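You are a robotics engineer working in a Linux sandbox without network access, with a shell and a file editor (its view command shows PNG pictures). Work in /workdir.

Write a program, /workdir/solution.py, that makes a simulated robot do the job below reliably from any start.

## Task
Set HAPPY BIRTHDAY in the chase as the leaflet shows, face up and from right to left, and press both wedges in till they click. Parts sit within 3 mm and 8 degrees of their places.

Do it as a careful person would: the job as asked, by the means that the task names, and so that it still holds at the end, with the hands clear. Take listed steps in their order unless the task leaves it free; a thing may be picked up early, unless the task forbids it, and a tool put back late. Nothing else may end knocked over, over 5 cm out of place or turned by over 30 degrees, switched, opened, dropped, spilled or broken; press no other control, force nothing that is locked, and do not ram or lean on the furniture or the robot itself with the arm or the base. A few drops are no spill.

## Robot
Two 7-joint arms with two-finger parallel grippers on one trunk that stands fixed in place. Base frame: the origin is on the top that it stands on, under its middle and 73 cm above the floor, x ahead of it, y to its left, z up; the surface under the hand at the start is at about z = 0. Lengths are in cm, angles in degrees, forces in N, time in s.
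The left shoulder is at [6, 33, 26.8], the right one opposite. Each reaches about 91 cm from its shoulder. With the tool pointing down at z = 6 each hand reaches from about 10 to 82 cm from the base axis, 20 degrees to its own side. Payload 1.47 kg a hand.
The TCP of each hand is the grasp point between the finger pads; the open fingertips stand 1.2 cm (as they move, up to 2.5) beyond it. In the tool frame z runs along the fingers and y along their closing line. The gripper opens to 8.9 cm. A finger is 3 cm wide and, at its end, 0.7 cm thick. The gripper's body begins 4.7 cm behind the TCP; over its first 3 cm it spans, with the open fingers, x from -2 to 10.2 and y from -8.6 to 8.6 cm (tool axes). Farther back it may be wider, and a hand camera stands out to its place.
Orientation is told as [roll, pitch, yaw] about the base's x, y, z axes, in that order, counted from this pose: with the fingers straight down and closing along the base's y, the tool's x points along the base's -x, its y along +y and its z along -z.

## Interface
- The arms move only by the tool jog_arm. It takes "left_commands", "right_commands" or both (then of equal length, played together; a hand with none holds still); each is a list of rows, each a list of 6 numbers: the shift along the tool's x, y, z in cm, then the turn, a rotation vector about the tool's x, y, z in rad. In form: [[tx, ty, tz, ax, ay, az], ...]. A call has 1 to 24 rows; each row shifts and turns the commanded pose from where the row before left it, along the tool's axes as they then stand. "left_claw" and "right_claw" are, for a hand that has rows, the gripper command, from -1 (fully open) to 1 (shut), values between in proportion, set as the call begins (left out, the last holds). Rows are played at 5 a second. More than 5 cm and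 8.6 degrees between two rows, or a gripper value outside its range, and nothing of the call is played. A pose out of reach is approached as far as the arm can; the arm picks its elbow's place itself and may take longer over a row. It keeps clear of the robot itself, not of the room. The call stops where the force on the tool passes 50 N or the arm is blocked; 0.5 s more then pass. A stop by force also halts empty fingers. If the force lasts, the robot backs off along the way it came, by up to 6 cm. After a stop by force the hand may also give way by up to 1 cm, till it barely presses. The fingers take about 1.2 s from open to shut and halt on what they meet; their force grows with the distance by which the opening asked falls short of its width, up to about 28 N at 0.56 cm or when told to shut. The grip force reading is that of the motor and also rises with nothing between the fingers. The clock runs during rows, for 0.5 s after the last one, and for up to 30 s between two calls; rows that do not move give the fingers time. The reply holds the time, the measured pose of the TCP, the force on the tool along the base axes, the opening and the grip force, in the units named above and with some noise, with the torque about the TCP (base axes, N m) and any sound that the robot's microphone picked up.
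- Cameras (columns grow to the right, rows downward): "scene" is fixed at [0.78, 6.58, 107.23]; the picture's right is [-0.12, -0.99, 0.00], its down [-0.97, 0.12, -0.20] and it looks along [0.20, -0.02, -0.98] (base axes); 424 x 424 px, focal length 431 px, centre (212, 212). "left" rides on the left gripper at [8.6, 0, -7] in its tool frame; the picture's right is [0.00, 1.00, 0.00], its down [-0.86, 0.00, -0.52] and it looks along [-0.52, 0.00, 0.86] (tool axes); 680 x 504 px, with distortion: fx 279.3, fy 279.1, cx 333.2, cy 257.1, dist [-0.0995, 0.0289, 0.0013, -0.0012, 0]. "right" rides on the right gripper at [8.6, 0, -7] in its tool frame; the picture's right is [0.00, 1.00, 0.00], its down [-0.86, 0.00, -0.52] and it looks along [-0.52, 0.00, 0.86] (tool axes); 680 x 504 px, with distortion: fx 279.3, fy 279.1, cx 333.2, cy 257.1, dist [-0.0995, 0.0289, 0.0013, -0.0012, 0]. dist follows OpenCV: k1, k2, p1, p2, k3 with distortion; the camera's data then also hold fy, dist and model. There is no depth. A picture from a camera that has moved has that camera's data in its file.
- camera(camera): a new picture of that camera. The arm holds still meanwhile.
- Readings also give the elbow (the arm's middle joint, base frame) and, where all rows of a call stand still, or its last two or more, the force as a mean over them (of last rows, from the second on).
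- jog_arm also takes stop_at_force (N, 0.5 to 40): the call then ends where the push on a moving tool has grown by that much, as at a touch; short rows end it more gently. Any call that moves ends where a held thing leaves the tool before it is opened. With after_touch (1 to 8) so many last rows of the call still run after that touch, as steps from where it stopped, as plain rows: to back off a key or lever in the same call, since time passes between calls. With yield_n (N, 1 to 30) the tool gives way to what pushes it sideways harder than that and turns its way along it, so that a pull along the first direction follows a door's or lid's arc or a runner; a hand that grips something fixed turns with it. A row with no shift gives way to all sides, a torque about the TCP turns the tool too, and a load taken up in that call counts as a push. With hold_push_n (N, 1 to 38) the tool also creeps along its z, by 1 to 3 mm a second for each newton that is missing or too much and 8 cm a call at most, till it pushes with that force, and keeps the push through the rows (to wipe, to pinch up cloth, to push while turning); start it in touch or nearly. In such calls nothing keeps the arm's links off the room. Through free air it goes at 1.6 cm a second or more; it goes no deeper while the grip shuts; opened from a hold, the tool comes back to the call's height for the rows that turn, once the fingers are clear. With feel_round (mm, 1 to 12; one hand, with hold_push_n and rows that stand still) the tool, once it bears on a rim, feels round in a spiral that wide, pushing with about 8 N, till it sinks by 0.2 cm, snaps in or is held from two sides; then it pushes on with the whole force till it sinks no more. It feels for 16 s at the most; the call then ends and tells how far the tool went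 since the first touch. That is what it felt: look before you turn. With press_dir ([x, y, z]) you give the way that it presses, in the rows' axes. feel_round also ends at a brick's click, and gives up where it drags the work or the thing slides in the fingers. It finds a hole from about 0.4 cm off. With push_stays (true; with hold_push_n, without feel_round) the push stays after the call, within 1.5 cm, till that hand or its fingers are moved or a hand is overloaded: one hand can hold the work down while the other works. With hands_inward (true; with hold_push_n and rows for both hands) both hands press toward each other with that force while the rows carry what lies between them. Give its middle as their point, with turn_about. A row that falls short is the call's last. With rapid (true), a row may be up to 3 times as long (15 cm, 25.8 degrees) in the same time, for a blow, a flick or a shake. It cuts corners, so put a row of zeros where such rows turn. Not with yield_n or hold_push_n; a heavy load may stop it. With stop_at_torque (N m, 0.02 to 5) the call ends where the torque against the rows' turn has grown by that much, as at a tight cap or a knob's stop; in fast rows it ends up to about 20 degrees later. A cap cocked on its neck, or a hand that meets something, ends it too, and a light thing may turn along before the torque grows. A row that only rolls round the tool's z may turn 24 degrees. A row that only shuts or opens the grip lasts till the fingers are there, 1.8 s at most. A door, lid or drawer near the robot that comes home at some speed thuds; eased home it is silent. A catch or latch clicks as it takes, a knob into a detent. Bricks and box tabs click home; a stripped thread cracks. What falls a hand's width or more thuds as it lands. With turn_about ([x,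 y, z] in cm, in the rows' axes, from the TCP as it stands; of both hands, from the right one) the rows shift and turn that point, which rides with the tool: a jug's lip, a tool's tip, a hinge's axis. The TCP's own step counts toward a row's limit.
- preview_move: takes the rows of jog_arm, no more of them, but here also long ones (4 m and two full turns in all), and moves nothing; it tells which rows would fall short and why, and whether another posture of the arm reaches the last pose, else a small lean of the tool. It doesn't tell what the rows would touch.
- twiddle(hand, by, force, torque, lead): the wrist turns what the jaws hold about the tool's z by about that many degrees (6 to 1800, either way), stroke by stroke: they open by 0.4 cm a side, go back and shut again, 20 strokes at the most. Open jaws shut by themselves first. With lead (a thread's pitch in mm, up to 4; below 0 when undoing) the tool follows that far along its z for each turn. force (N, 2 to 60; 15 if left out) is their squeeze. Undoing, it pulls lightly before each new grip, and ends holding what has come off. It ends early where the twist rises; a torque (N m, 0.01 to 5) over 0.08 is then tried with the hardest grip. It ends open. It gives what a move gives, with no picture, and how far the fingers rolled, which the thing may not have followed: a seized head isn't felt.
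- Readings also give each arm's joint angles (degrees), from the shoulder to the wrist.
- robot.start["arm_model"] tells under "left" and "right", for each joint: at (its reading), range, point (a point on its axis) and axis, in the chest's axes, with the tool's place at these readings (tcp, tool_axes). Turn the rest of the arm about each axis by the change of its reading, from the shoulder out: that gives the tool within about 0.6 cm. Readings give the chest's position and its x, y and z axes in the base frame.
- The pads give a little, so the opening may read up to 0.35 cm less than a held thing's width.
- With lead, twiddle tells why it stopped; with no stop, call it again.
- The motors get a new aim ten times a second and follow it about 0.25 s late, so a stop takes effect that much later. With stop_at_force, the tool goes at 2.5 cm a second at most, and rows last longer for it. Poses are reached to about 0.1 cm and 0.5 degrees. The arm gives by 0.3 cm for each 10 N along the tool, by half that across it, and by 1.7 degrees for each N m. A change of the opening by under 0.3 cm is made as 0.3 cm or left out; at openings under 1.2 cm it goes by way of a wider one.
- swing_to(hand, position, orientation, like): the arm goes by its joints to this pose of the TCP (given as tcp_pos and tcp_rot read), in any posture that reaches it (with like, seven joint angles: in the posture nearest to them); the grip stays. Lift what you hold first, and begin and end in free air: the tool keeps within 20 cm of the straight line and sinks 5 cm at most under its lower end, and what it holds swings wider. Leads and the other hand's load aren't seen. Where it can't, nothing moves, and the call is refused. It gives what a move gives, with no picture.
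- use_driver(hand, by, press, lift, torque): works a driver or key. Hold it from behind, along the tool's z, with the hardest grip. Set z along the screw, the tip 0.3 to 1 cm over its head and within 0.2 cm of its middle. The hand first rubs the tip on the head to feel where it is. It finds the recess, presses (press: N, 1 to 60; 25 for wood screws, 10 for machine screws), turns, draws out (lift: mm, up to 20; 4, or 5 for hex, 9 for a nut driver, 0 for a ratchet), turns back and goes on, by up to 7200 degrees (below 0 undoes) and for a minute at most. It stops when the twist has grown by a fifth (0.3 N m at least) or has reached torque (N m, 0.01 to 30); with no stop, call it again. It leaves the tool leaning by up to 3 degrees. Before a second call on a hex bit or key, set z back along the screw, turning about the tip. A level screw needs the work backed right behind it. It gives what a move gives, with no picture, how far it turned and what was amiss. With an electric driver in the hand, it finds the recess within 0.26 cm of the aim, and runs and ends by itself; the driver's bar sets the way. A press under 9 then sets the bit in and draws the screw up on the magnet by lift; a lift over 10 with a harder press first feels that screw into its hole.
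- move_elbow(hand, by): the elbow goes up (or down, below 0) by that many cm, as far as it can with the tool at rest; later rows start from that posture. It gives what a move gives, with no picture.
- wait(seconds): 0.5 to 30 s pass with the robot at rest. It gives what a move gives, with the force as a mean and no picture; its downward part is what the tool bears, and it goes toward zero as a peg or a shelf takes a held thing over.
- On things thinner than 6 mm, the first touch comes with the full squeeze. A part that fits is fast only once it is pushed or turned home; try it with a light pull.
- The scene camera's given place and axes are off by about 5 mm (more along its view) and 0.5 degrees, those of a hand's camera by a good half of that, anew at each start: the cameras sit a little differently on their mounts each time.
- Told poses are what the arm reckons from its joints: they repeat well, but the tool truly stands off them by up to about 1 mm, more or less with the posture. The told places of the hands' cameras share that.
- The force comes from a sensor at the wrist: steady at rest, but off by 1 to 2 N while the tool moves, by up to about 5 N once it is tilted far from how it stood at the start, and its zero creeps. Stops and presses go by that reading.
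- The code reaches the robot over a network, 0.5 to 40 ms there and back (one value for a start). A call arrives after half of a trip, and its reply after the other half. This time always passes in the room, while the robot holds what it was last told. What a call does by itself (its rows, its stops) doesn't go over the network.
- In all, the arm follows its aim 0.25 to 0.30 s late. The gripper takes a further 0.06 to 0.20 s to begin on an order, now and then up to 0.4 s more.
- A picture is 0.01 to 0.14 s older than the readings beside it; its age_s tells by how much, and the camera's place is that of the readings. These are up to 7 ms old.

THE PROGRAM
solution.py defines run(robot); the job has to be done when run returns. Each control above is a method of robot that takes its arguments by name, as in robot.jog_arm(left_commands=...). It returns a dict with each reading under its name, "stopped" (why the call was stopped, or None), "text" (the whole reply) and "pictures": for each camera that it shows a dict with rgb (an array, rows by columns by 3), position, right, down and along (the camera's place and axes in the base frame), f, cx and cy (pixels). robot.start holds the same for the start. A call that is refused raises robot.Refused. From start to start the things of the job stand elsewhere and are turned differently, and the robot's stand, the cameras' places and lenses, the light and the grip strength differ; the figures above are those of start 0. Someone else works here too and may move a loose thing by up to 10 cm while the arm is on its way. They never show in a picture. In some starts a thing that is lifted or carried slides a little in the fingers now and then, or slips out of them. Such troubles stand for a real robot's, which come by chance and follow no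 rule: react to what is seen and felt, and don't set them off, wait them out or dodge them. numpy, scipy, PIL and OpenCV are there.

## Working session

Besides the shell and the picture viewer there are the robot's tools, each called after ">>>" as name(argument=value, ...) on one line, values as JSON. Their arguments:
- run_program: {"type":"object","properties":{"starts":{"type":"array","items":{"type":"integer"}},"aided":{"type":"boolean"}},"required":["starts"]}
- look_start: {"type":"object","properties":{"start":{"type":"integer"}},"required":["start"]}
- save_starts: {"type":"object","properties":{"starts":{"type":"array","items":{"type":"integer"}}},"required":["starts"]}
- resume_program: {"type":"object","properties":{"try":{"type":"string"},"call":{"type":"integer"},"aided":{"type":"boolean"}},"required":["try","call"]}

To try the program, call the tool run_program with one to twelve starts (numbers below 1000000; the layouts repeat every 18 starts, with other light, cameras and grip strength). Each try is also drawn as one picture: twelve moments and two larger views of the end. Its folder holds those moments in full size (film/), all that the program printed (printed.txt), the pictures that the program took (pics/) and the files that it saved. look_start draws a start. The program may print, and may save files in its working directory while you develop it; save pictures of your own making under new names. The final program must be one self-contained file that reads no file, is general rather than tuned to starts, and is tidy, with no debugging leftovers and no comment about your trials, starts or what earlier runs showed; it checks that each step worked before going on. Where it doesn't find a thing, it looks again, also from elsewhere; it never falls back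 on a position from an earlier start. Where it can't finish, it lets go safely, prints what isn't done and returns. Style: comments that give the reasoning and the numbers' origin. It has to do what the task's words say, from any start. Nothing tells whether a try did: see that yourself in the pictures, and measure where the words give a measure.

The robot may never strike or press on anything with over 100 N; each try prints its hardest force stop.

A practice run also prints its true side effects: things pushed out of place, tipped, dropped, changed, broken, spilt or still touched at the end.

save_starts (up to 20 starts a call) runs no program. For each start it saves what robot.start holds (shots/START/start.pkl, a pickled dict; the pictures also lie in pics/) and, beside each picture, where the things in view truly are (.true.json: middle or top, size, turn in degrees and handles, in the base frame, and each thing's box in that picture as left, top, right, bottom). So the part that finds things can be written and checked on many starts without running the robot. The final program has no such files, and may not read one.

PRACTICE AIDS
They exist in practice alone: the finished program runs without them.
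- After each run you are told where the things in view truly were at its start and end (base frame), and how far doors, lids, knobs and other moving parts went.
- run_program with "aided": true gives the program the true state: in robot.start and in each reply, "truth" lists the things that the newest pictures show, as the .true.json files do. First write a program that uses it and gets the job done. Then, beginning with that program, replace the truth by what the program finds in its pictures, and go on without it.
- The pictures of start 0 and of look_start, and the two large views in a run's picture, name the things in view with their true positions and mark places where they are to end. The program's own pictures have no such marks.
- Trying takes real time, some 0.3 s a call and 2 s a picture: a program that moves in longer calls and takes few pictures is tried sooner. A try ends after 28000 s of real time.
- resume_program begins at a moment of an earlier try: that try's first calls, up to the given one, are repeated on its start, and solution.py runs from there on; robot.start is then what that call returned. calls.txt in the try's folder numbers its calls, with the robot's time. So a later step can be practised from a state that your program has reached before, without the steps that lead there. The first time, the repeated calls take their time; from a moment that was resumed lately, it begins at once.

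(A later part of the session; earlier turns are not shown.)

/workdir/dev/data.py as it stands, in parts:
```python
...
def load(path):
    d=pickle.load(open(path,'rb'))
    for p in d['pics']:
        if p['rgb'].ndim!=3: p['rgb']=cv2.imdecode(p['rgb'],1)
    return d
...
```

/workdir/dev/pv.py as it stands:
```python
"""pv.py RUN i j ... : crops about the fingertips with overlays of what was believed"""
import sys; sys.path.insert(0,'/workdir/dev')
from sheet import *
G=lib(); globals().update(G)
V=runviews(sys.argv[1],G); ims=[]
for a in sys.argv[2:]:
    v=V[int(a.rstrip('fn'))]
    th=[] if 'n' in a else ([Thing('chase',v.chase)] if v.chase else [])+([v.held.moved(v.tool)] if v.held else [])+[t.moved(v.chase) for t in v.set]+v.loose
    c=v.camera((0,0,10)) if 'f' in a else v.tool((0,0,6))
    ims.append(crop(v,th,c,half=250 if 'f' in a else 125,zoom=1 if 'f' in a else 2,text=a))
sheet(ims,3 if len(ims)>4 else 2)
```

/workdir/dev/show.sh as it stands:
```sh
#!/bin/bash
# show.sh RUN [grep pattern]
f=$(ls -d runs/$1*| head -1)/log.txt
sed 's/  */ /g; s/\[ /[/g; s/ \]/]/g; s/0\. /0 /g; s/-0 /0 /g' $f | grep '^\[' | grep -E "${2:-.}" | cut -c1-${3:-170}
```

```bash
cd /workdir; dev/show.sh 021_start6 . 170 | head -24; dev/show.sh 021_start6 . 400 | grep -m1 "('bar"
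```

```text
[59 p23 92s] [('bar', 0.48), ('wedge', 0.58), ('wedge', 0.4), ('star', 0.76), ('H', 0.65), ('A', 0.7), ('P', 0.67), ('P', 0.69), ('Y', 0.86), ('D', 0.65), ('T', 0.75), ('
[64 p24 105s] pick bar left True 0.69 [0.15 -0.03 0 0 0 0.08] [42.02 2.07 1.6] True 0.6
[68 p24 110s] gripped False 1.6 1.6
[71 p25 116s] held 0.71 0.71 [-0.07 0.02 -0.07 0 -0.25 -0.15]
[71 p25 116s] chase 0.73 [0 0.01 0.01 0.01 0.01 -0.28]
[73 p25 120s] feel [0 0 0.] True [0.06 0.01 0.79] F [0.7 0.3 0.5]
[74 p25 120s] ! jog_arm stopped in row 1 (left hand): it sank and bears again, or is held from two sides; the commanded pose is now the measured one {}
[74 p25 129s] felt [0.28 -0.37 0.35]
[75 p25 137s] felt [0.96 -1.3 0.33]
[76 p25 154s] felt [0.9 -1.04 0.24]
[77 p25 170s] felt [0.95 -0.78 0.2]
[77 p25 170s] TROUBLE the bar does not go into its notches
[77 p25 170s] TROUBLE there is no place to put the bar down
[77 p25 170s] TROUBLE there is no place to put the bar down
[77 p25 170s] TROUBLE there is no place to put the bar down
[77 p25 170s] TROUBLE there is no place to put the bar down
[77 p25 170s] TROUBLE there is no place to put the bar down
[77 p25 170s] TROUBLE there is no place to put the bar down
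[77 p25 170s] TROUBLE there is no place to put the bar down
[77 p25 170s] TROUBLE there is no place to put the bar down
[77 p25 170s] TROUBLE there is no place to put the bar down
[77 p25 170s] TROUBLE there is no place to put the bar down
[77 p25 170s] TROUBLE there is no place to put the bar down
[77 p25 170s] TROUBLE there is no place to put the bar down
[59 p23 92s] [('bar', 0.48), ('wedge', 0.58), ('wedge', 0.4), ('star', 0.76), ('H', 0.65), ('A', 0.7), ('P', 0.67), ('P', 0.69), ('Y', 0.86), ('D', 0.65), ('T', 0.75), ('Y', 0.78), ('star', 0.75), ('H', 0.85), ('I', 0.84), ('R', 0.72), ('B', 0.87), ('A', 0.67)] []
```

```bash
cd /workdir && python3 dev/pv.py 021_start6 -1f -2f
```

```text
(no output)
```

View /workdir/tmp/a.png

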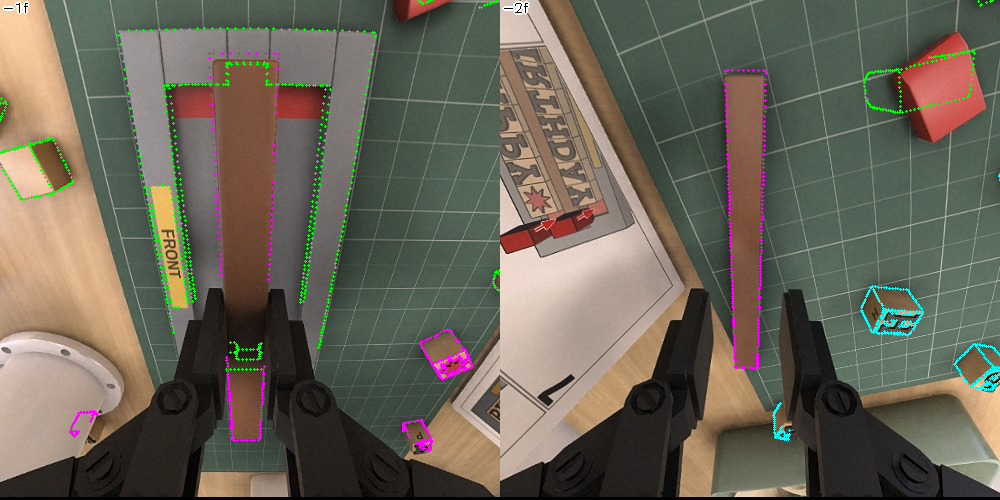

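```bash
cd /workdir && for r in runs/01[2-9]_* runs/021_*; do [ -f $r/log.txt ] && echo $(basename $r) $(dev/show.sh $(basename $r) . 200 | grep -v '!' | grep -A7 -m1 'pick bar' | grep -E 'held|feel|felt|sits' | sed 's/^\[[^]]*\]//; s/F \[.*//' | tr '\n' '|' | cut -c1-250); done; dev/show.sh 021_start13 '^.[6-9][0-9][0-9] |^.1[0-9][0-9][0-9] ' 190 | grep -v -E 'feel|held|chase|gripped' | grep -B3 -A40 -m1 DROPPED | cut -c1-230
```

```text
012_start0 held 0.77 [0.05 -0.01 -0.11 0 -0.05 0.17] 1.6| felt None [-0.01 -0.04 -0.2] aim [-0.01 -0.04 -0.2] |
012_start1 held 0.74 [0.02 0.02 0.15 0 -2.41 0.2] 1.59| felt None [-0.01 -0.1 0.1] aim [-0.01 -0.1 0.1] |
012_start16 held 0.8 [-0.04 -0.03 -0.1 0 0.01 -0.01] 1.6| felt None [0.05 0.09 -0.12] aim [0.05 0.09 -0.12] |
016_start16
017_start0 held 0.71 0.8 [0.15 -0.03 -0.16 -0.01 -0.09 0.11]| feel [0 0 0.] True [0.07 -0.03 0.62] | felt [0.1 -0.04 -0.22]| sits 0.74 False [-0.01 0.02 -0.02 -0.04 0.21 -0.06]|
017_start16 held 0.68 0.82 [-0.09 -0.04 -0.16 0.01 0.03 -0.13]| feel [0 0 0.] False [0 0.07 -0.04] | sits 0.78 False [-0.01 -0.04 -0.02 0.04 0.18 0.03]|
018_start0 held 0.65 0.79 [0.11 -0.04 -0.17 0 0.01 0.06]| feel [0 0 0.] False [0.07 -0.05 -0.07] | sits 0.74 False [-0.02 -0.01 -0.02 -0.01 0.35 0.09]|
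019_start16 held 0.77 0.77 [-0.04 -0.05 -0.05 0.01 0.26 -0.]| feel [0 0 0.] False [0.02 0.05 0.02] | sits 0.8 False [0.01 -0.03 -0.02 0.03 -0.15 0.07]|
019_start3 held 0.68 0.68 [0.03 -0.02 0.01 0 0.33 -0.03]| feel [0 0 0.] True [0.05 0 0.77] | felt [-0.02 -0.02 -0.01]| sits 0.83 False [-0.02 0.02 -0.01 -0.09 0.22 -0.05]|
021_start0 held 0.7 0.7 [-0.06 -0.05 -0.06 0.01 -0.18 0.02]| feel [0 0 0.] True [0.04 0.06 0.82] | felt [0 -0.07 -0.07]| sits bar 0.79 False [-0.07 -0.03 -0.01 0 -0.2 0.12]|
021_start13 held 0.71 0.71 [0.01 -0.06 0 0.01 0.41 -0.08]| feel [0 0 0.] False [0.06 -0.02 0.03] | sits bar 0.81 False [-0.01 0 -0.02 0.04 0.6 0.21]|
021_start2 held 0.77 0.77 [-0.04 0.01 -0.03 0 -0.5 0.06]| feel [0 0 0.] False [0.05 0.01 0.01] | sits bar 0.81 False [-0.07 0.04 -0.01 -0.02 -0.63 0.07]|
021_start6 held 0.71 0.71 [-0.07 0.02 -0.07 0 -0.25 -0.15]| feel [0 0 0.] True [0.06 0.01 0.79] | felt [0.28 -0.37 0.35]| felt [0.96 -1.3 0.33]| felt [0.9 -1.04 0.24]|
```

View /workdir/runs/021_start13/film.png

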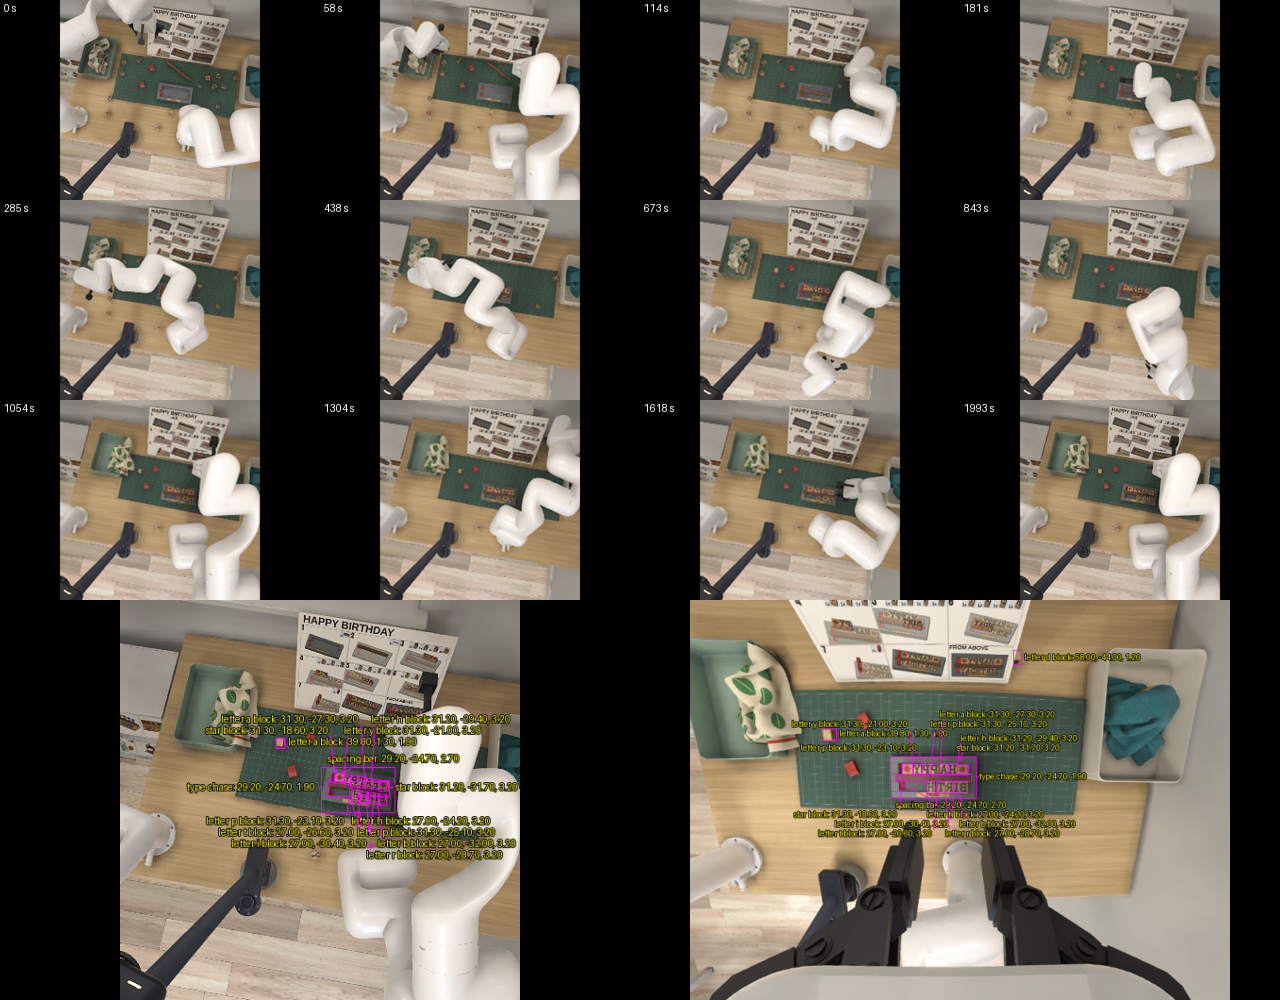

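```bash
cd /workdir && dev/show.sh 021_start13 . 260 | grep -v -E 'feel|held|chase|gripped|sits' | sed -n '14,200p' | cut -c1-200 | awk '{k=$4 $5 $6 $7; if(k!=last) print; last=k}' | head -64
```

```text
[268 p58 423s] pick R right True 0.89 [0.01 0.01 0 0 0 -0.54] [13.26 -41.29 1.07] False 5.0
[275 p58 430s] ! refused swing_to it found no way there; nothing moved
[281 p59 442s] put [0.01 0.08 0.02 0.09 0.07 0.13]
[287 p60 451s] pick R left True 0.8 [0 -0.17 0 0 0 -0.19] [39.98 3.54 1.97] True 0.6
[307 p63 482s] pick T right True 0.83 [0.05 -0.03 0 0 0 -1.62] [25.93 -48.4 1.97] True 2.2
[327 p66 511s] pick H left True 0.84 [-0.01 0.08 0 0 0 2.82] [44.01 12.38 1.97] True 0.7
[348 p69 549s] pick D right True 0.81 [-0.05 -0.06 0 0 0 -0.67] [45.24 -57.39 1.98] False 1.5
[355 p69 556s] ! refused swing_to it found no way there; nothing moved
[356 p69 558s] TROUBLE the D slipped out of the fingers
[356 p69 558s] DROPPED [52.13 -44.05 10.63] [22.15 22.6 8.63]
[358 p70 560s] looking for D ['wedge', 'wedge', 'Y', 'block'] []
[361 p71 576s] pick block right True 0.59 [-0.04 0 0.03 0 1.51 -0.] [17.72 -21.61 1.3] False 2.4
[370 p72 590s] put [-0.2 -0.2 0.06 -0.21 0.01 12.41]
[372 p72 592s] looking for D ['wedge', 'wedge', 'Y', 'block'] []
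[396 p82 634s] ! refused swing_to it found no way there; nothing moved
[422 p87 693s] looking for D ['wedge', 'wedge', 'Y', 'A'] []
[423 p87 693s] ! refused swing_to it found no way there; nothing moved
[470 p99 788s] looking for D ['wedge', 'wedge', 'Y', 'A'] []
[471 p99 788s] ! refused swing_to it found no way there; nothing moved
[480 p99 818s] TROUBLE the right arm finds no clear way
[480 p99 818s] looking for D ['wedge', 'wedge', 'Y', 'A'] []
[511 p111 878s] ! refused swing_to it found no way there; nothing moved
[537 p114 948s] ! swing_to stopped (left hand): the arm was blocked; the commanded pose is now the measured one {'stops so far': 1}
[538 p114 951s] ! wait None {'stops so far': 1}
[541 p114 954s] ! jog_arm None {'stops so far': 1}
[542 p114 955s] ! swing_to stopped (left hand): the arm was blocked; the commanded pose is now the measured one {'stops so far': 2}
[543 p114 956s] ! wait None {'stops so far': 2}
[546 p114 959s] ! swing_to None {'stops so far': 2}
[548 p115 967s] looking for D ['wedge', 'wedge', 'Y', 'A'] []
[549 p115 967s] ! jog_arm None {'stops so far': 2}
[550 p115 971s] ! swing_to None {'stops so far': 2}
[558 p119 984s] ! wait None {'stops so far': 2}
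[562 p120 987s] ! swing_to None {'stops so far': 2}
[565 p121 997s] ! wait None {'stops so far': 2}
[566 p121 998s] ! swing_to None {'stops so far': 2}
[573 p124 1010s] ! wait None {'stops so far': 2}
[576 p124 1013s] ! swing_to None {'stops so far': 2}
[599 p133 1063s] ! jog_arm None {'stops so far': 2}
[600 p133 1066s] ! swing_to None {'stops so far': 2}
[627 p144 1116s] ! jog_arm None {'stops so far': 2}
[628 p144 1121s] ! swing_to None {'stops so far': 2}
[647 p151 1160s] ! wait None {'stops so far': 2}
[648 p151 1161s] ! swing_to None {'stops so far': 2}
[669 p159 1201s] ! wait None {'stops so far': 2}
[671 p160 1202s] ! swing_to None {'stops so far': 2}
[676 p161 1211s] ! wait None {'stops so far': 2}
[680 p162 1214s] ! swing_to None {'stops so far': 2}
[709 p173 1270s] ! jog_arm None {'stops so far': 2}
[710 p173 1272s] ! swing_to None {'stops so far': 2}
[742 p185 1329s] ! jog_arm None {'stops so far': 2}
[743 p185 1332s] ! swing_to None {'stops so far': 2}
[755 p190 1365s] ! refused swing_to it found no way there; nothing moved
[756 p190 1365s] ! swing_to None {'stops so far': 2}
[757 p190 1383s] ! refused swing_to it found no way there; nothing moved
[758 p190 1383s] ! swing_to None {'stops so far': 2}
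[759 p190 1384s] ! refused swing_to it found no way there; nothing moved
[760 p190 1384s] ! swing_to None {'stops so far': 2}
```

```bash
cd /workdir && sed -n 527,547p runs/021_start13/calls.txt | tr '\n' ';'; echo; python3 - <<'E'
import pickle,numpy as np
np.set_printoptions(precision=0,suppress=True,linewidth=200)
d=pickle.load(open('runs/021_start13/pics.pkl','rb'))
for i in range(108,117):
    p=d['pics'][i]; print(i,p['hand'],np.array(p['position']),np.array(p['joints'][0]),np.array(p['joints'][1]),[np.array(x) for x in p['doubts']], p['mat'][0])
E
python3 dev/pv.py 021_start13 112f 113f 114f 69f
```

```text
527 962.6 s swing_to;528 966.7 s swing_to;529 966.7 s camera;530 970.9 s jog_arm;531 974.9 s swing_to;532 974.9 s camera;533 975.0 s camera;534 977.2 s swing_to;535 977.3 s camera;536 980.7 s swing_to;537 980.7 s camera;538 983.6 s swing_to;539 984.7 s wait;540 985.7 s wait;541 986.8 s wait;542 986.8 s camera;543 988.9 s swing_to;544 988.9 s camera;545 996.9 s swing_to;546 997.9 s wait;547 999.7 s swing_to;
108 right [-20. -31.  14.] [ 14. -56.   0. 122.  -4.  95.  12.] [143. -38.  36. 165.  17.  74. -21.] [array([ -2., -31.,   1.]), array([ -7., -33.,   1.]), array([7., 4., 1.])] [ 35. -22.   0.]
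109 right [-13. -16.  14.] [ 14. -56.   0. 122.  -4.  95.  12.] [136. -34.   3. 166.  10.  72.  13.] [array([ -7., -33.,   1.]), array([7., 4., 1.])] [ 35. -22.   0.]
110 right [-21. -33.  11.] [ 14. -56.   0. 122.  -4.  95.  12.] [147. -30.  36. 166.  16.  66. -15.] [array([ -7., -33.,   1.]), array([7., 4., 1.])] [ 35. -22.   0.]
111 left [15.  4. 16.] [  45.   16.    3.  138.   37.   69. -159.] [ 14. -56.   0. 122.  -5.  95.  13.] [array([7., 4., 1.])] [ 35. -22.   0.]
112 left [ 7. 12. 16.] [  55.  -16.    0.  166.   32.   52. -149.] [ 14. -56.   0. 122.  -4.  95.  13.] [array([7., 4., 1.])] [ 35. -22.   0.]
113 left [-7.  9. 18.] [108. -45.   2. 171.  -6.  62. -38.] [ 14. -56.   0. 122.  -5.  95.  13.] [array([7., 4., 1.])] [ 35. -22.   0.]
114 right [ 12. -10.  17.] [ 13. -56.   0. 122.  -4.  95.  12.] [  38.   -7.    0.  165.   55.   61. -157.] [array([7., 4., 1.])] [ 35. -22.   0.]
115 left [34. 30. 58.] [ 13. -56.   0. 122.  -4.  95.  12.] [ 13. -56.   0. 122.  -4.  94.  12.] [] [ 35. -22.   0.]
116 right [ 34. -30.  57.] [ 13. -56.   0. 122.  -4.  95.  12.] [ 13. -56.   0. 122.  -4.  94.  12.] [] [ 35. -22.   0.]
```

View /workdir/tmp/a.png

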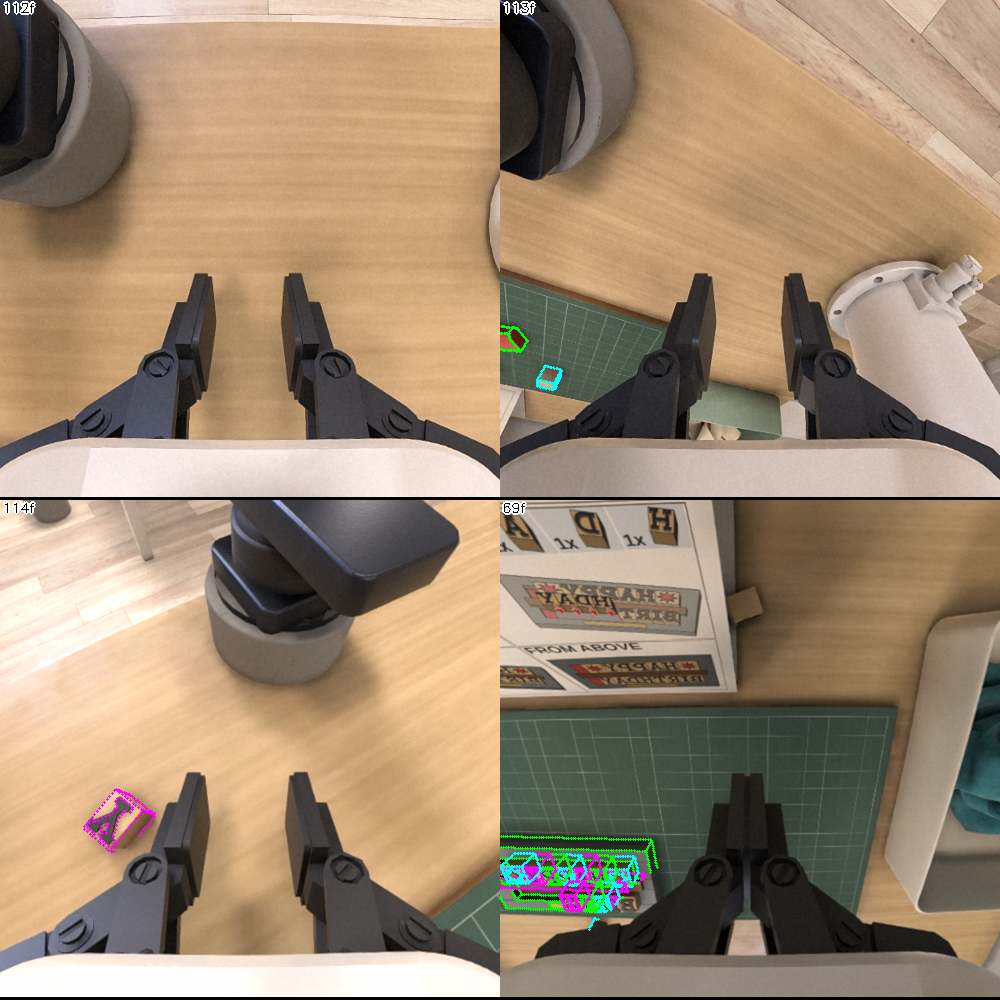

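```bash
cd /workdir && for r in 017_start0 021_start0 021_start2; do dev/show.sh $r . 170 | grep -v -E 'feel|chase|sits' | grep -B4 -A2 DROPPED; echo; done; dev/show.sh 021_start2 . 170 | grep -v -E 'feel|chase|sits|held|gripped|press' | awk '{k=$4 $5 $6 $7; if(k!=last) print; last=k}' | sed -n 1,26p | cut -c1-150
```

```text
[385 p73 641s] put [-0.08 0.01 -0.13 0.17 0.06 -0.04]
[391 p74 648s] pick Y left True 0.77 [0.38 -0.03 0 0 0 -0.96] [41.62 -9.2 1.97] True 0.0
[395 p74 652s] gripped False 2.6 2.6
[396 p74 652s] ! jog_arm stopped in row 4 (left hand): the held thing left the tool; the commanded pose is now the measured one {}
[396 p74 653s] DROPPED [41.68 -9.2 7.] [6.07 13.13 5.]
[401 p76 658s] pick Y left True 0.78 [0.05 0.03 0 0 0 0.68] [41.52 -9.16 1.97] True 0.0
[405 p76 663s] gripped False 2.6 2.6

[425 p77 644s] ! refused swing_to it found no way there; nothing moved
[427 p77 646s] ! refused swing_to it found no way there; nothing moved
[429 p77 646s] ! jog_arm stopped in row 3 (left hand): the held thing left the tool; the commanded pose is now the measured one {}
[429 p77 647s] TROUBLE the wedge slipped out of the fingers
[429 p77 647s] DROPPED [25.79 12.79 9.03] [-11.35 -7.7 7.03]
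[443 p83 673s] pick wedge left True 0.71 [0 -0.01 -0.04 0.28 0.01 0.] [36.06 15.68 1.6] True 2.9
[447 p83 678s] gripped False 2.52 2.5

[450 p116 864s] pick R left True 0.69 [0.05 0.23 0 0 0 0.38] [32.61 6.24 1.97] True 0.0
[454 p116 868s] gripped False 2.6 2.6
[456 p116 870s] ! swing_to stopped (left hand): the held thing left the tool; the commanded pose is now the measured one {}
[456 p116 871s] TROUBLE the R slipped out of the fingers
[456 p116 871s] DROPPED [32.73 5.88 7.15] [-18.08 3.17 5.15]
[461 p118 876s] pick R left True 0.66 [-0.04 -0.03 0 0 0 -0.41] [32.57 6.19 1.97] True 0.0
[465 p118 881s] gripped False 2.6 2.6

[86 p38 173s] ! refused swing_to it found no way there; nothing moved
[103 p44 200s] [('bar', 0.46), ('wedge', 0.55), ('wedge', 0.65), ('P', 0.71), ('D', 0.7), ('A', 0.72), ('A', 0.75), ('Y', 0.8), ('T', 0.71), ('star', 
[111 p47 218s] looking for bar ['wedge', 'wedge', 'P', 'D', 'A', 'A', 'Y', 'T', 'star', 'star', 'star', 'wedge', 'H', 'H', 'I', 'B', 'R', 'narrow bloc
[170 p71 331s] TROUBLE the right arm finds no clear way
[176 p72 384s] pick bar left True 0.84 [0.12 -0.13 0 0 0 -0.31] [44.36 -10.21 1.6] True 2.1
[191 p75 402s] pick star left True 0.87 [0.04 0.03 0 0 0 -0.62] [42.96 -18.47 1.97] True 0.0
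[219 p79 450s] pick H left True 0.84 [-0.02 0 0 0 0 -0.41] [39.7 11.43 1.97] True 0.0
[238 p82 477s] pick A left True 0.84 [0.03 0.01 0 0 0 -0.27] [28.41 3.46 1.97] True 0.0
[258 p85 510s] pick P right True 0.75 [-0.14 0.08 0 0 0 -6.46] [47.61 -40.73 1.97] True 0.3
[274 p87 536s] looking for P ['wedge', 'wedge', 'D', 'Y', 'T', 'star', 'R', 'Y', 'block', 'A', 'H', 'I', 'B'] []
[277 p88 571s] pick block right True 0.64 [0 0.02 0.11 -0.88 0 -0.] [35.91 26.63 1.] False 3.8
[286 p89 587s] put [0.07 0.02 -0.06 -0.14 -0.14 0.09]
[288 p89 590s] looking for P ['wedge', 'wedge', 'D', 'Y', 'T', 'star', 'R', 'Y', 'A', 'H', 'I', 'B', 'block'] []
[299 p94 614s] pick P right True 0.71 [0 -0.08 0.01 -1.8 0 0.] [32.57 6.07 1.9] False 1.9
[308 p95 629s] put [0.01 -0.08 0.07 -0.17 -0.34 -0.04]
[314 p96 638s] pick P right True 0.83 [0.1 0.02 0 0 0 1.05] [32.57 6.22 1.97] True 0.0
[333 p99 668s] pick Y right True 0.84 [0.09 -0.01 0 0 0 -0.72] [21.44 4.31 1.97] True 0.0
[352 p102 698s] pick star right True 0.84 [-0.16 -0.08 0 0 0 0.29] [15.7 20.94 1.07] True 1.0
[381 p106 752s] pick B right True 0.88 [-0.02 0.08 0 0 0 0.39] [46.36 24.2 1.98] False 1.5
[389 p107 764s] put [0.08 -0.01 -0.04 0.25 -0.16 -0.02]
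[395 p108 775s] pick B left True 0.69 [-0.09 -0.01 0 0 0 -0.55] [32.58 6.08 1.97] True 0.3
[415 p111 809s] pick I right True 0.78 [-0.09 0.14 0 0 0 -0.32] [40.4 -32.81 1.97] True 0.6
[436 p114 845s] pick R left True 0.87 [-0.15 -0.09 0 0 0 -0.04] [15.34 -25.66 1.07] False 2.1
[445 p115 857s] put [-0.03 -0.1 0.02 0.2 0.16 -0.09]
[450 p116 864s] pick R left True 0.69 [0.05 0.23 0 0 0 0.38] [32.61 6.24 1.97] True 0.0
[456 p116 871s] TROUBLE the R slipped out of the fingers
```

```bash
cd /workdir; ls; wc -l parts/*.py
```

```text
dev
parts
pics
runs
shots
solution.py
start0
tmp
   118 parts/10_basics.py
    54 parts/20_chain.py
    81 parts/30_view.py
   102 parts/33_fit.py
   111 parts/35_shapes.py
    70 parts/40_room.py
   119 parts/45_find.py
    36 parts/46_spots.py
   220 parts/47_recognise.py
    65 parts/48_astray.py
   278 parts/50_hand.py
   329 parts/60_world.py
   222 parts/70_plan.py
   384 parts/80_job.py
  2189 total
```

```bash
cd /workdir; cat parts/10_basics.py parts/20_chain.py parts/30_view.py
```

```text
import copy
import dataclasses
import functools
import itertools

import cv2
import numpy as np
from scipy import ndimage
from scipy.optimize import least_squares
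from scipy.sparse.csgraph import dijkstra
from scipy.spatial.transform import Rotation

EX, EY, EZ = np.eye(3)
DOWN = np.diag([-1.0, 1.0, -1.0])       # the tool's axes at roll = pitch = yaw = 0


def unit(v):
    v = np.asarray(v, float)
    return v / np.linalg.norm(v, axis=-1, keepdims=True)


def turn(axis, degrees):
    return Rotation.from_rotvec(np.radians(degrees) * unit(axis)).as_matrix()


def rotvec(R):
    """Rotation vector in degrees."""
    return Rotation.from_matrix(R).as_rotvec(degrees=True)


def spin(vector):
    """Matrix of a rotation vector in degrees."""
    return Rotation.from_rotvec(vector, degrees=True).as_matrix()


def wrap(degrees):
    return (degrees + 180.0) % 360.0 - 180.0


def bearing(v):
    return np.degrees(np.arctan2(v[..., 1], v[..., 0]))


def swing(a, b):
    """Rotation vector (degrees) of the shortest turn that takes direction a to b."""
    c = np.cross(a, b)
    s = np.linalg.norm(c)
    return c * np.degrees(np.arctan2(s, a @ b)) / max(s, 1e-9)


class Pose:
    """A rigid placement: p is the origin, the columns of R are the axes."""

    def __init__(self, p=(0, 0, 0), R=np.eye(3)):
        self.p, self.R = np.array(p, float), np.array(R, float)

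    def __matmul__(self, other):
        return Pose(self(other.p), self.R @ other.R)

    def __call__(self, points):
        return np.asarray(points, float) @ self.R.T + self.p

    def local(self, points):
        return (np.asarray(points, float) - self.p) @ self.R

    def inverse(self):
        return Pose(-self.p @ self.R, self.R.T)

    def shifted(self, by):
        return Pose(self.p + by, self.R)

    def nudged(self, d):
        """Shifted by d[:3] (cm) and turned by d[3:] (degrees), both in its own axes."""
        return Pose(self(d[:3]), self.R @ spin(d[3:]))

    def offset_to(self, other):
        """The nudge that leads to the other pose."""
        return np.r_[self.local(other.p), rotvec(self.R.T @ other.R)]


def flat_pose(x, y, z, yaw):
    return Pose((x, y, z), turn(EZ, yaw))


def tool_axes(yaw, lean=0.0):
    """Fingers down, then leant about their closing line; a lean above 0 raises the camera."""
    return turn(EZ, yaw) @ turn(EY, lean) @ DOWN


def box_corners(low, high):
    return np.array(list(itertools.product(*zip(low, high))), float)


class Box:
    """A solid, as an obstacle and as something that hides what lies behind it."""

    def __init__(self, pose, half):
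        self.pose, self.half = pose, np.array(half, float)

    @staticmethod
    def spanning(frame, low, high):
        low, high = np.array(low, float), np.array(high, float)
        return Box(frame @ Pose((low + high) / 2), (high - low) / 2)

    def corners(self, margin=0.0):
        return self.pose(box_corners(-self.half - margin, self.half + margin))

    def distance(self, points):
        """Distance of points from the box, below 0 inside."""
        d = abs(self.pose.local(points)) - self.half
        return np.linalg.norm(np.maximum(d, 0), axis=-1) + np.minimum(d.max(-1), 0)

    def hides(self, points, eye):
        """Whether the line of sight to each point passes through it; its own skin is seen."""
        a, half = self.pose.local(points), self.half - 0.02
        way = self.pose.local(eye) - a + 1e-9
        enter, leave = np.sort([(-half - a) / way, (half - a) / way], axis=0)
        return np.maximum(enter.max(-1), 0) < np.minimum(leave.min(-1), 1)


# ---------------------------------------------------------------- the arm's joints

class Chain:
    """Forward and inverse kinematics from robot.start["arm_model"], for many poses at once."""

    def __init__(self, model, chest):
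        self.at = np.array(model["at"], float)
        self.limits = np.array(model["range"], float)
        self.points = chest(model["point"])
        self.axes = unit(np.array(model["axis"]) @ chest.R.T)
        self.tool = chest @ Pose(model["tcp"], np.array(model["tool_axes"]).T)
        self.shoulder = self.points[0]

    def forward(self, q):
        """Points on the seven axes, the axes, the TCP and the tool's axes for rows of angles."""
        n = len(q)
        R, t = np.tile(np.eye(3), (n, 1, 1)), np.zeros((n, 3))
        points, axes = np.empty((n, 7, 3)), np.empty((n, 7, 3))
        for i, (point, axis) in enumerate(zip(self.points, self.axes)):
            points[:, i], axes[:, i] = R @ point + t, R @ axis
            R = R @ spin((q[:, i] - self.at[i])[:, None] * axis)
            t = points[:, i] - R @ point
        return points, axes, R @ self.tool.p + t, R @ self.tool.R

    def inverse(self, poses, swivel=0.0, seed=None):
        """Angles that reach the poses with the third joint held at swivel (0: elbow on top).

        Also gives each solution's distance from the joints' limits in degrees, below 0 where
        the pose is out of reach.
        """
        p, R = np.array([a.p for a in poses]), np.array([a.R for a in poses])
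        if seed is None:
            # An elbow-up posture that faces the wrist, which lies 25 cm behind the TCP.
            q = np.tile([0.0, 10.0, 0.0, 120.0, 0.0, 50.0, 0.0], (len(p), 1))
            q[:, 0] = bearing(p - 25 * R[:, :, 2] - self.shoulder) * self.axes[0, 2] - swivel
            q[:, 2] = swivel
            _, axes, _, have = self.forward(q)
            q[:, 6] = (bearing(R[:, :, 1]) - bearing(have[:, :, 1])) * np.sign(axes[:, 6, 2])
        else:
            q = np.array(seed, float)
        free = [0, 1, 3, 4, 5, 6]
        for _ in range(25):
            points, axes, tcp, have = self.forward(q)
            # 20 cm for a radian weighs turns and shifts about alike.
            miss = np.c_[p - tcp, 20 * np.radians(rotvec(R @ have.transpose(0, 2, 1)))]
            J = np.concatenate([np.cross(axes, tcp[:, None] - points), 20 * axes], 2)[:, free]
            step = np.degrees(np.linalg.solve(J @ J.transpose(0, 2, 1) + np.eye(6),
                                              J @ miss[:, :, None])[:, :, 0])
            q[:, free] += step / np.maximum(1, abs(step).max(1, keepdims=True) / 20)
        q = wrap(q)
        margin = np.minimum(q - self.limits[:, 0], self.limits[:, 1] - q).min(1)
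        return q, np.where(np.linalg.norm(miss, axis=1) < 0.1, margin, -90.0)


# ---------------------------------------------------------------- pictures

# The hand camera in the tool frame, from the robot's description: right, down, along.
CAMERA = Pose((8.6, 0, -7), turn(EY, -31.1) @ turn(EZ, 90))


def fingertip(gap):
    """How far the fingertips stand beyond the TCP (measured by touching the mat)."""
    return np.interp(gap, (0, 2.7, 4.4, 6.7, 8.9), (2.45, 2.53, 2.39, 1.97, 1.23))


class View:
    """A picture of a hand camera. mount is that camera's offset from its told place."""

    def __init__(self, picture, gap, mount, gain=1.0):
        axes = Rotation.from_matrix(np.array([picture[k] for k in ("right", "down", "along")]).T)
        self.told = Pose(picture["position"], axes.as_matrix())
        self.tool = self.told @ CAMERA.inverse()
        self.mount, self.gap = mount, gap
        self.focal = np.array([picture["f"], picture.get("fy", picture["f"])], float)
        self.centre = np.array([picture["cx"], picture["cy"]], float)
        self.dist = np.array(picture.get("dist", np.zeros(5)), float)
        self.rgb = np.asarray(picture["rgb"] * gain, np.float32)
        # 1 where the picture shows the room, 0 where it shows the hand itself.
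        self.open = np.pad(np.ones(np.subtract(self.rgb.shape[:2], 8), np.float32), 4)
        self._cover_gripper()

    @property
    def camera(self):
        return self.told.nudged(self.mount)

    def project(self, points, camera=None):
        """Pixels of points in the base frame; far off the picture for those behind the lens."""
        c = (camera or self.camera).local(points)
        xy = np.clip(c[..., :2] / np.maximum(c[..., 2:], 1e-3), -3, 3)
        x, y = xy[..., 0], xy[..., 1]
        k1, k2, p1, p2, k3 = self.dist
        r2 = x * x + y * y
        radial = 1 + r2 * (k1 + r2 * (k2 + r2 * k3))
        bent = np.stack([x * radial + 2 * p1 * x * y + p2 * (r2 + 2 * x * x),
                         y * radial + 2 * p2 * x * y + p1 * (r2 + 2 * y * y)], -1)
        return self.centre + self.focal * bent

    def paint(self, image, corners, value):
        """Fills the outline of a convex solid."""
        cv2.fillConvexPoly(image, cv2.convexHull(self.project(corners).astype(np.int32)), value)

    def _cover_gripper(self):
        half, tip = self.gap / 2, fingertip(self.gap)
        solids = [box_corners((-2.3, -5.2, -6.0), (2.3, 5.2, -4.55))]
        for side in (np.array([1, 1, 1]), np.array([1, -1, 1])):
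            knuckle = box_corners((-1.3, half + 0.1, tip - 5.0), (1.3, half + 1.7, tip - 3.6))
            solids += [side * box_corners((-1.62, half - 0.08, tip - 4), (1.62, half + 0.8, tip + 0.08)),
                       side * box_corners((-1.1, half, tip - 4), (1.1, half + 1.45, tip - 0.7)),
                       side * np.r_[knuckle, box_corners((-1.3, 1.6, -5), (1.3, half + 4, -4.5))]]
        for solid in solids:
            self.paint(self.open, self.tool(solid), 0)

    @staticmethod
    def read(image, pixels):
        """The image between its pixels, 0 outside of it."""
        flat = np.asarray(pixels, np.float32).reshape(-1, 2)
        # cv2.remap wants a map whose sides are under 32767.
        grid = np.r_[flat, np.zeros((-len(flat) % 512 + 512, 2), np.float32)].reshape(-1, 512, 2)
        values = cv2.remap(image, grid, None, cv2.INTER_LINEAR).reshape(-1, *image.shape[2:])
        return values[:len(flat)].reshape(pixels.shape[:-1] + image.shape[2:])

    def shows(self, points):
        return self.read(self.open, self.project(points)) > 0.99

    def sample(self, points):
        """The colours at which points are seen, and whether they are in the open picture."""
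        pixels = self.project(points)
        return self.read(self.rgb, pixels), self.read(self.open, pixels) > 0.99


def plane_grid(xs, ys, z=0.0):
    """Points of a level plane; the first index runs along x, the second along y."""
    return np.stack(np.broadcast_arrays(xs[:, None], ys[None, :], z), -1).astype(float)
```

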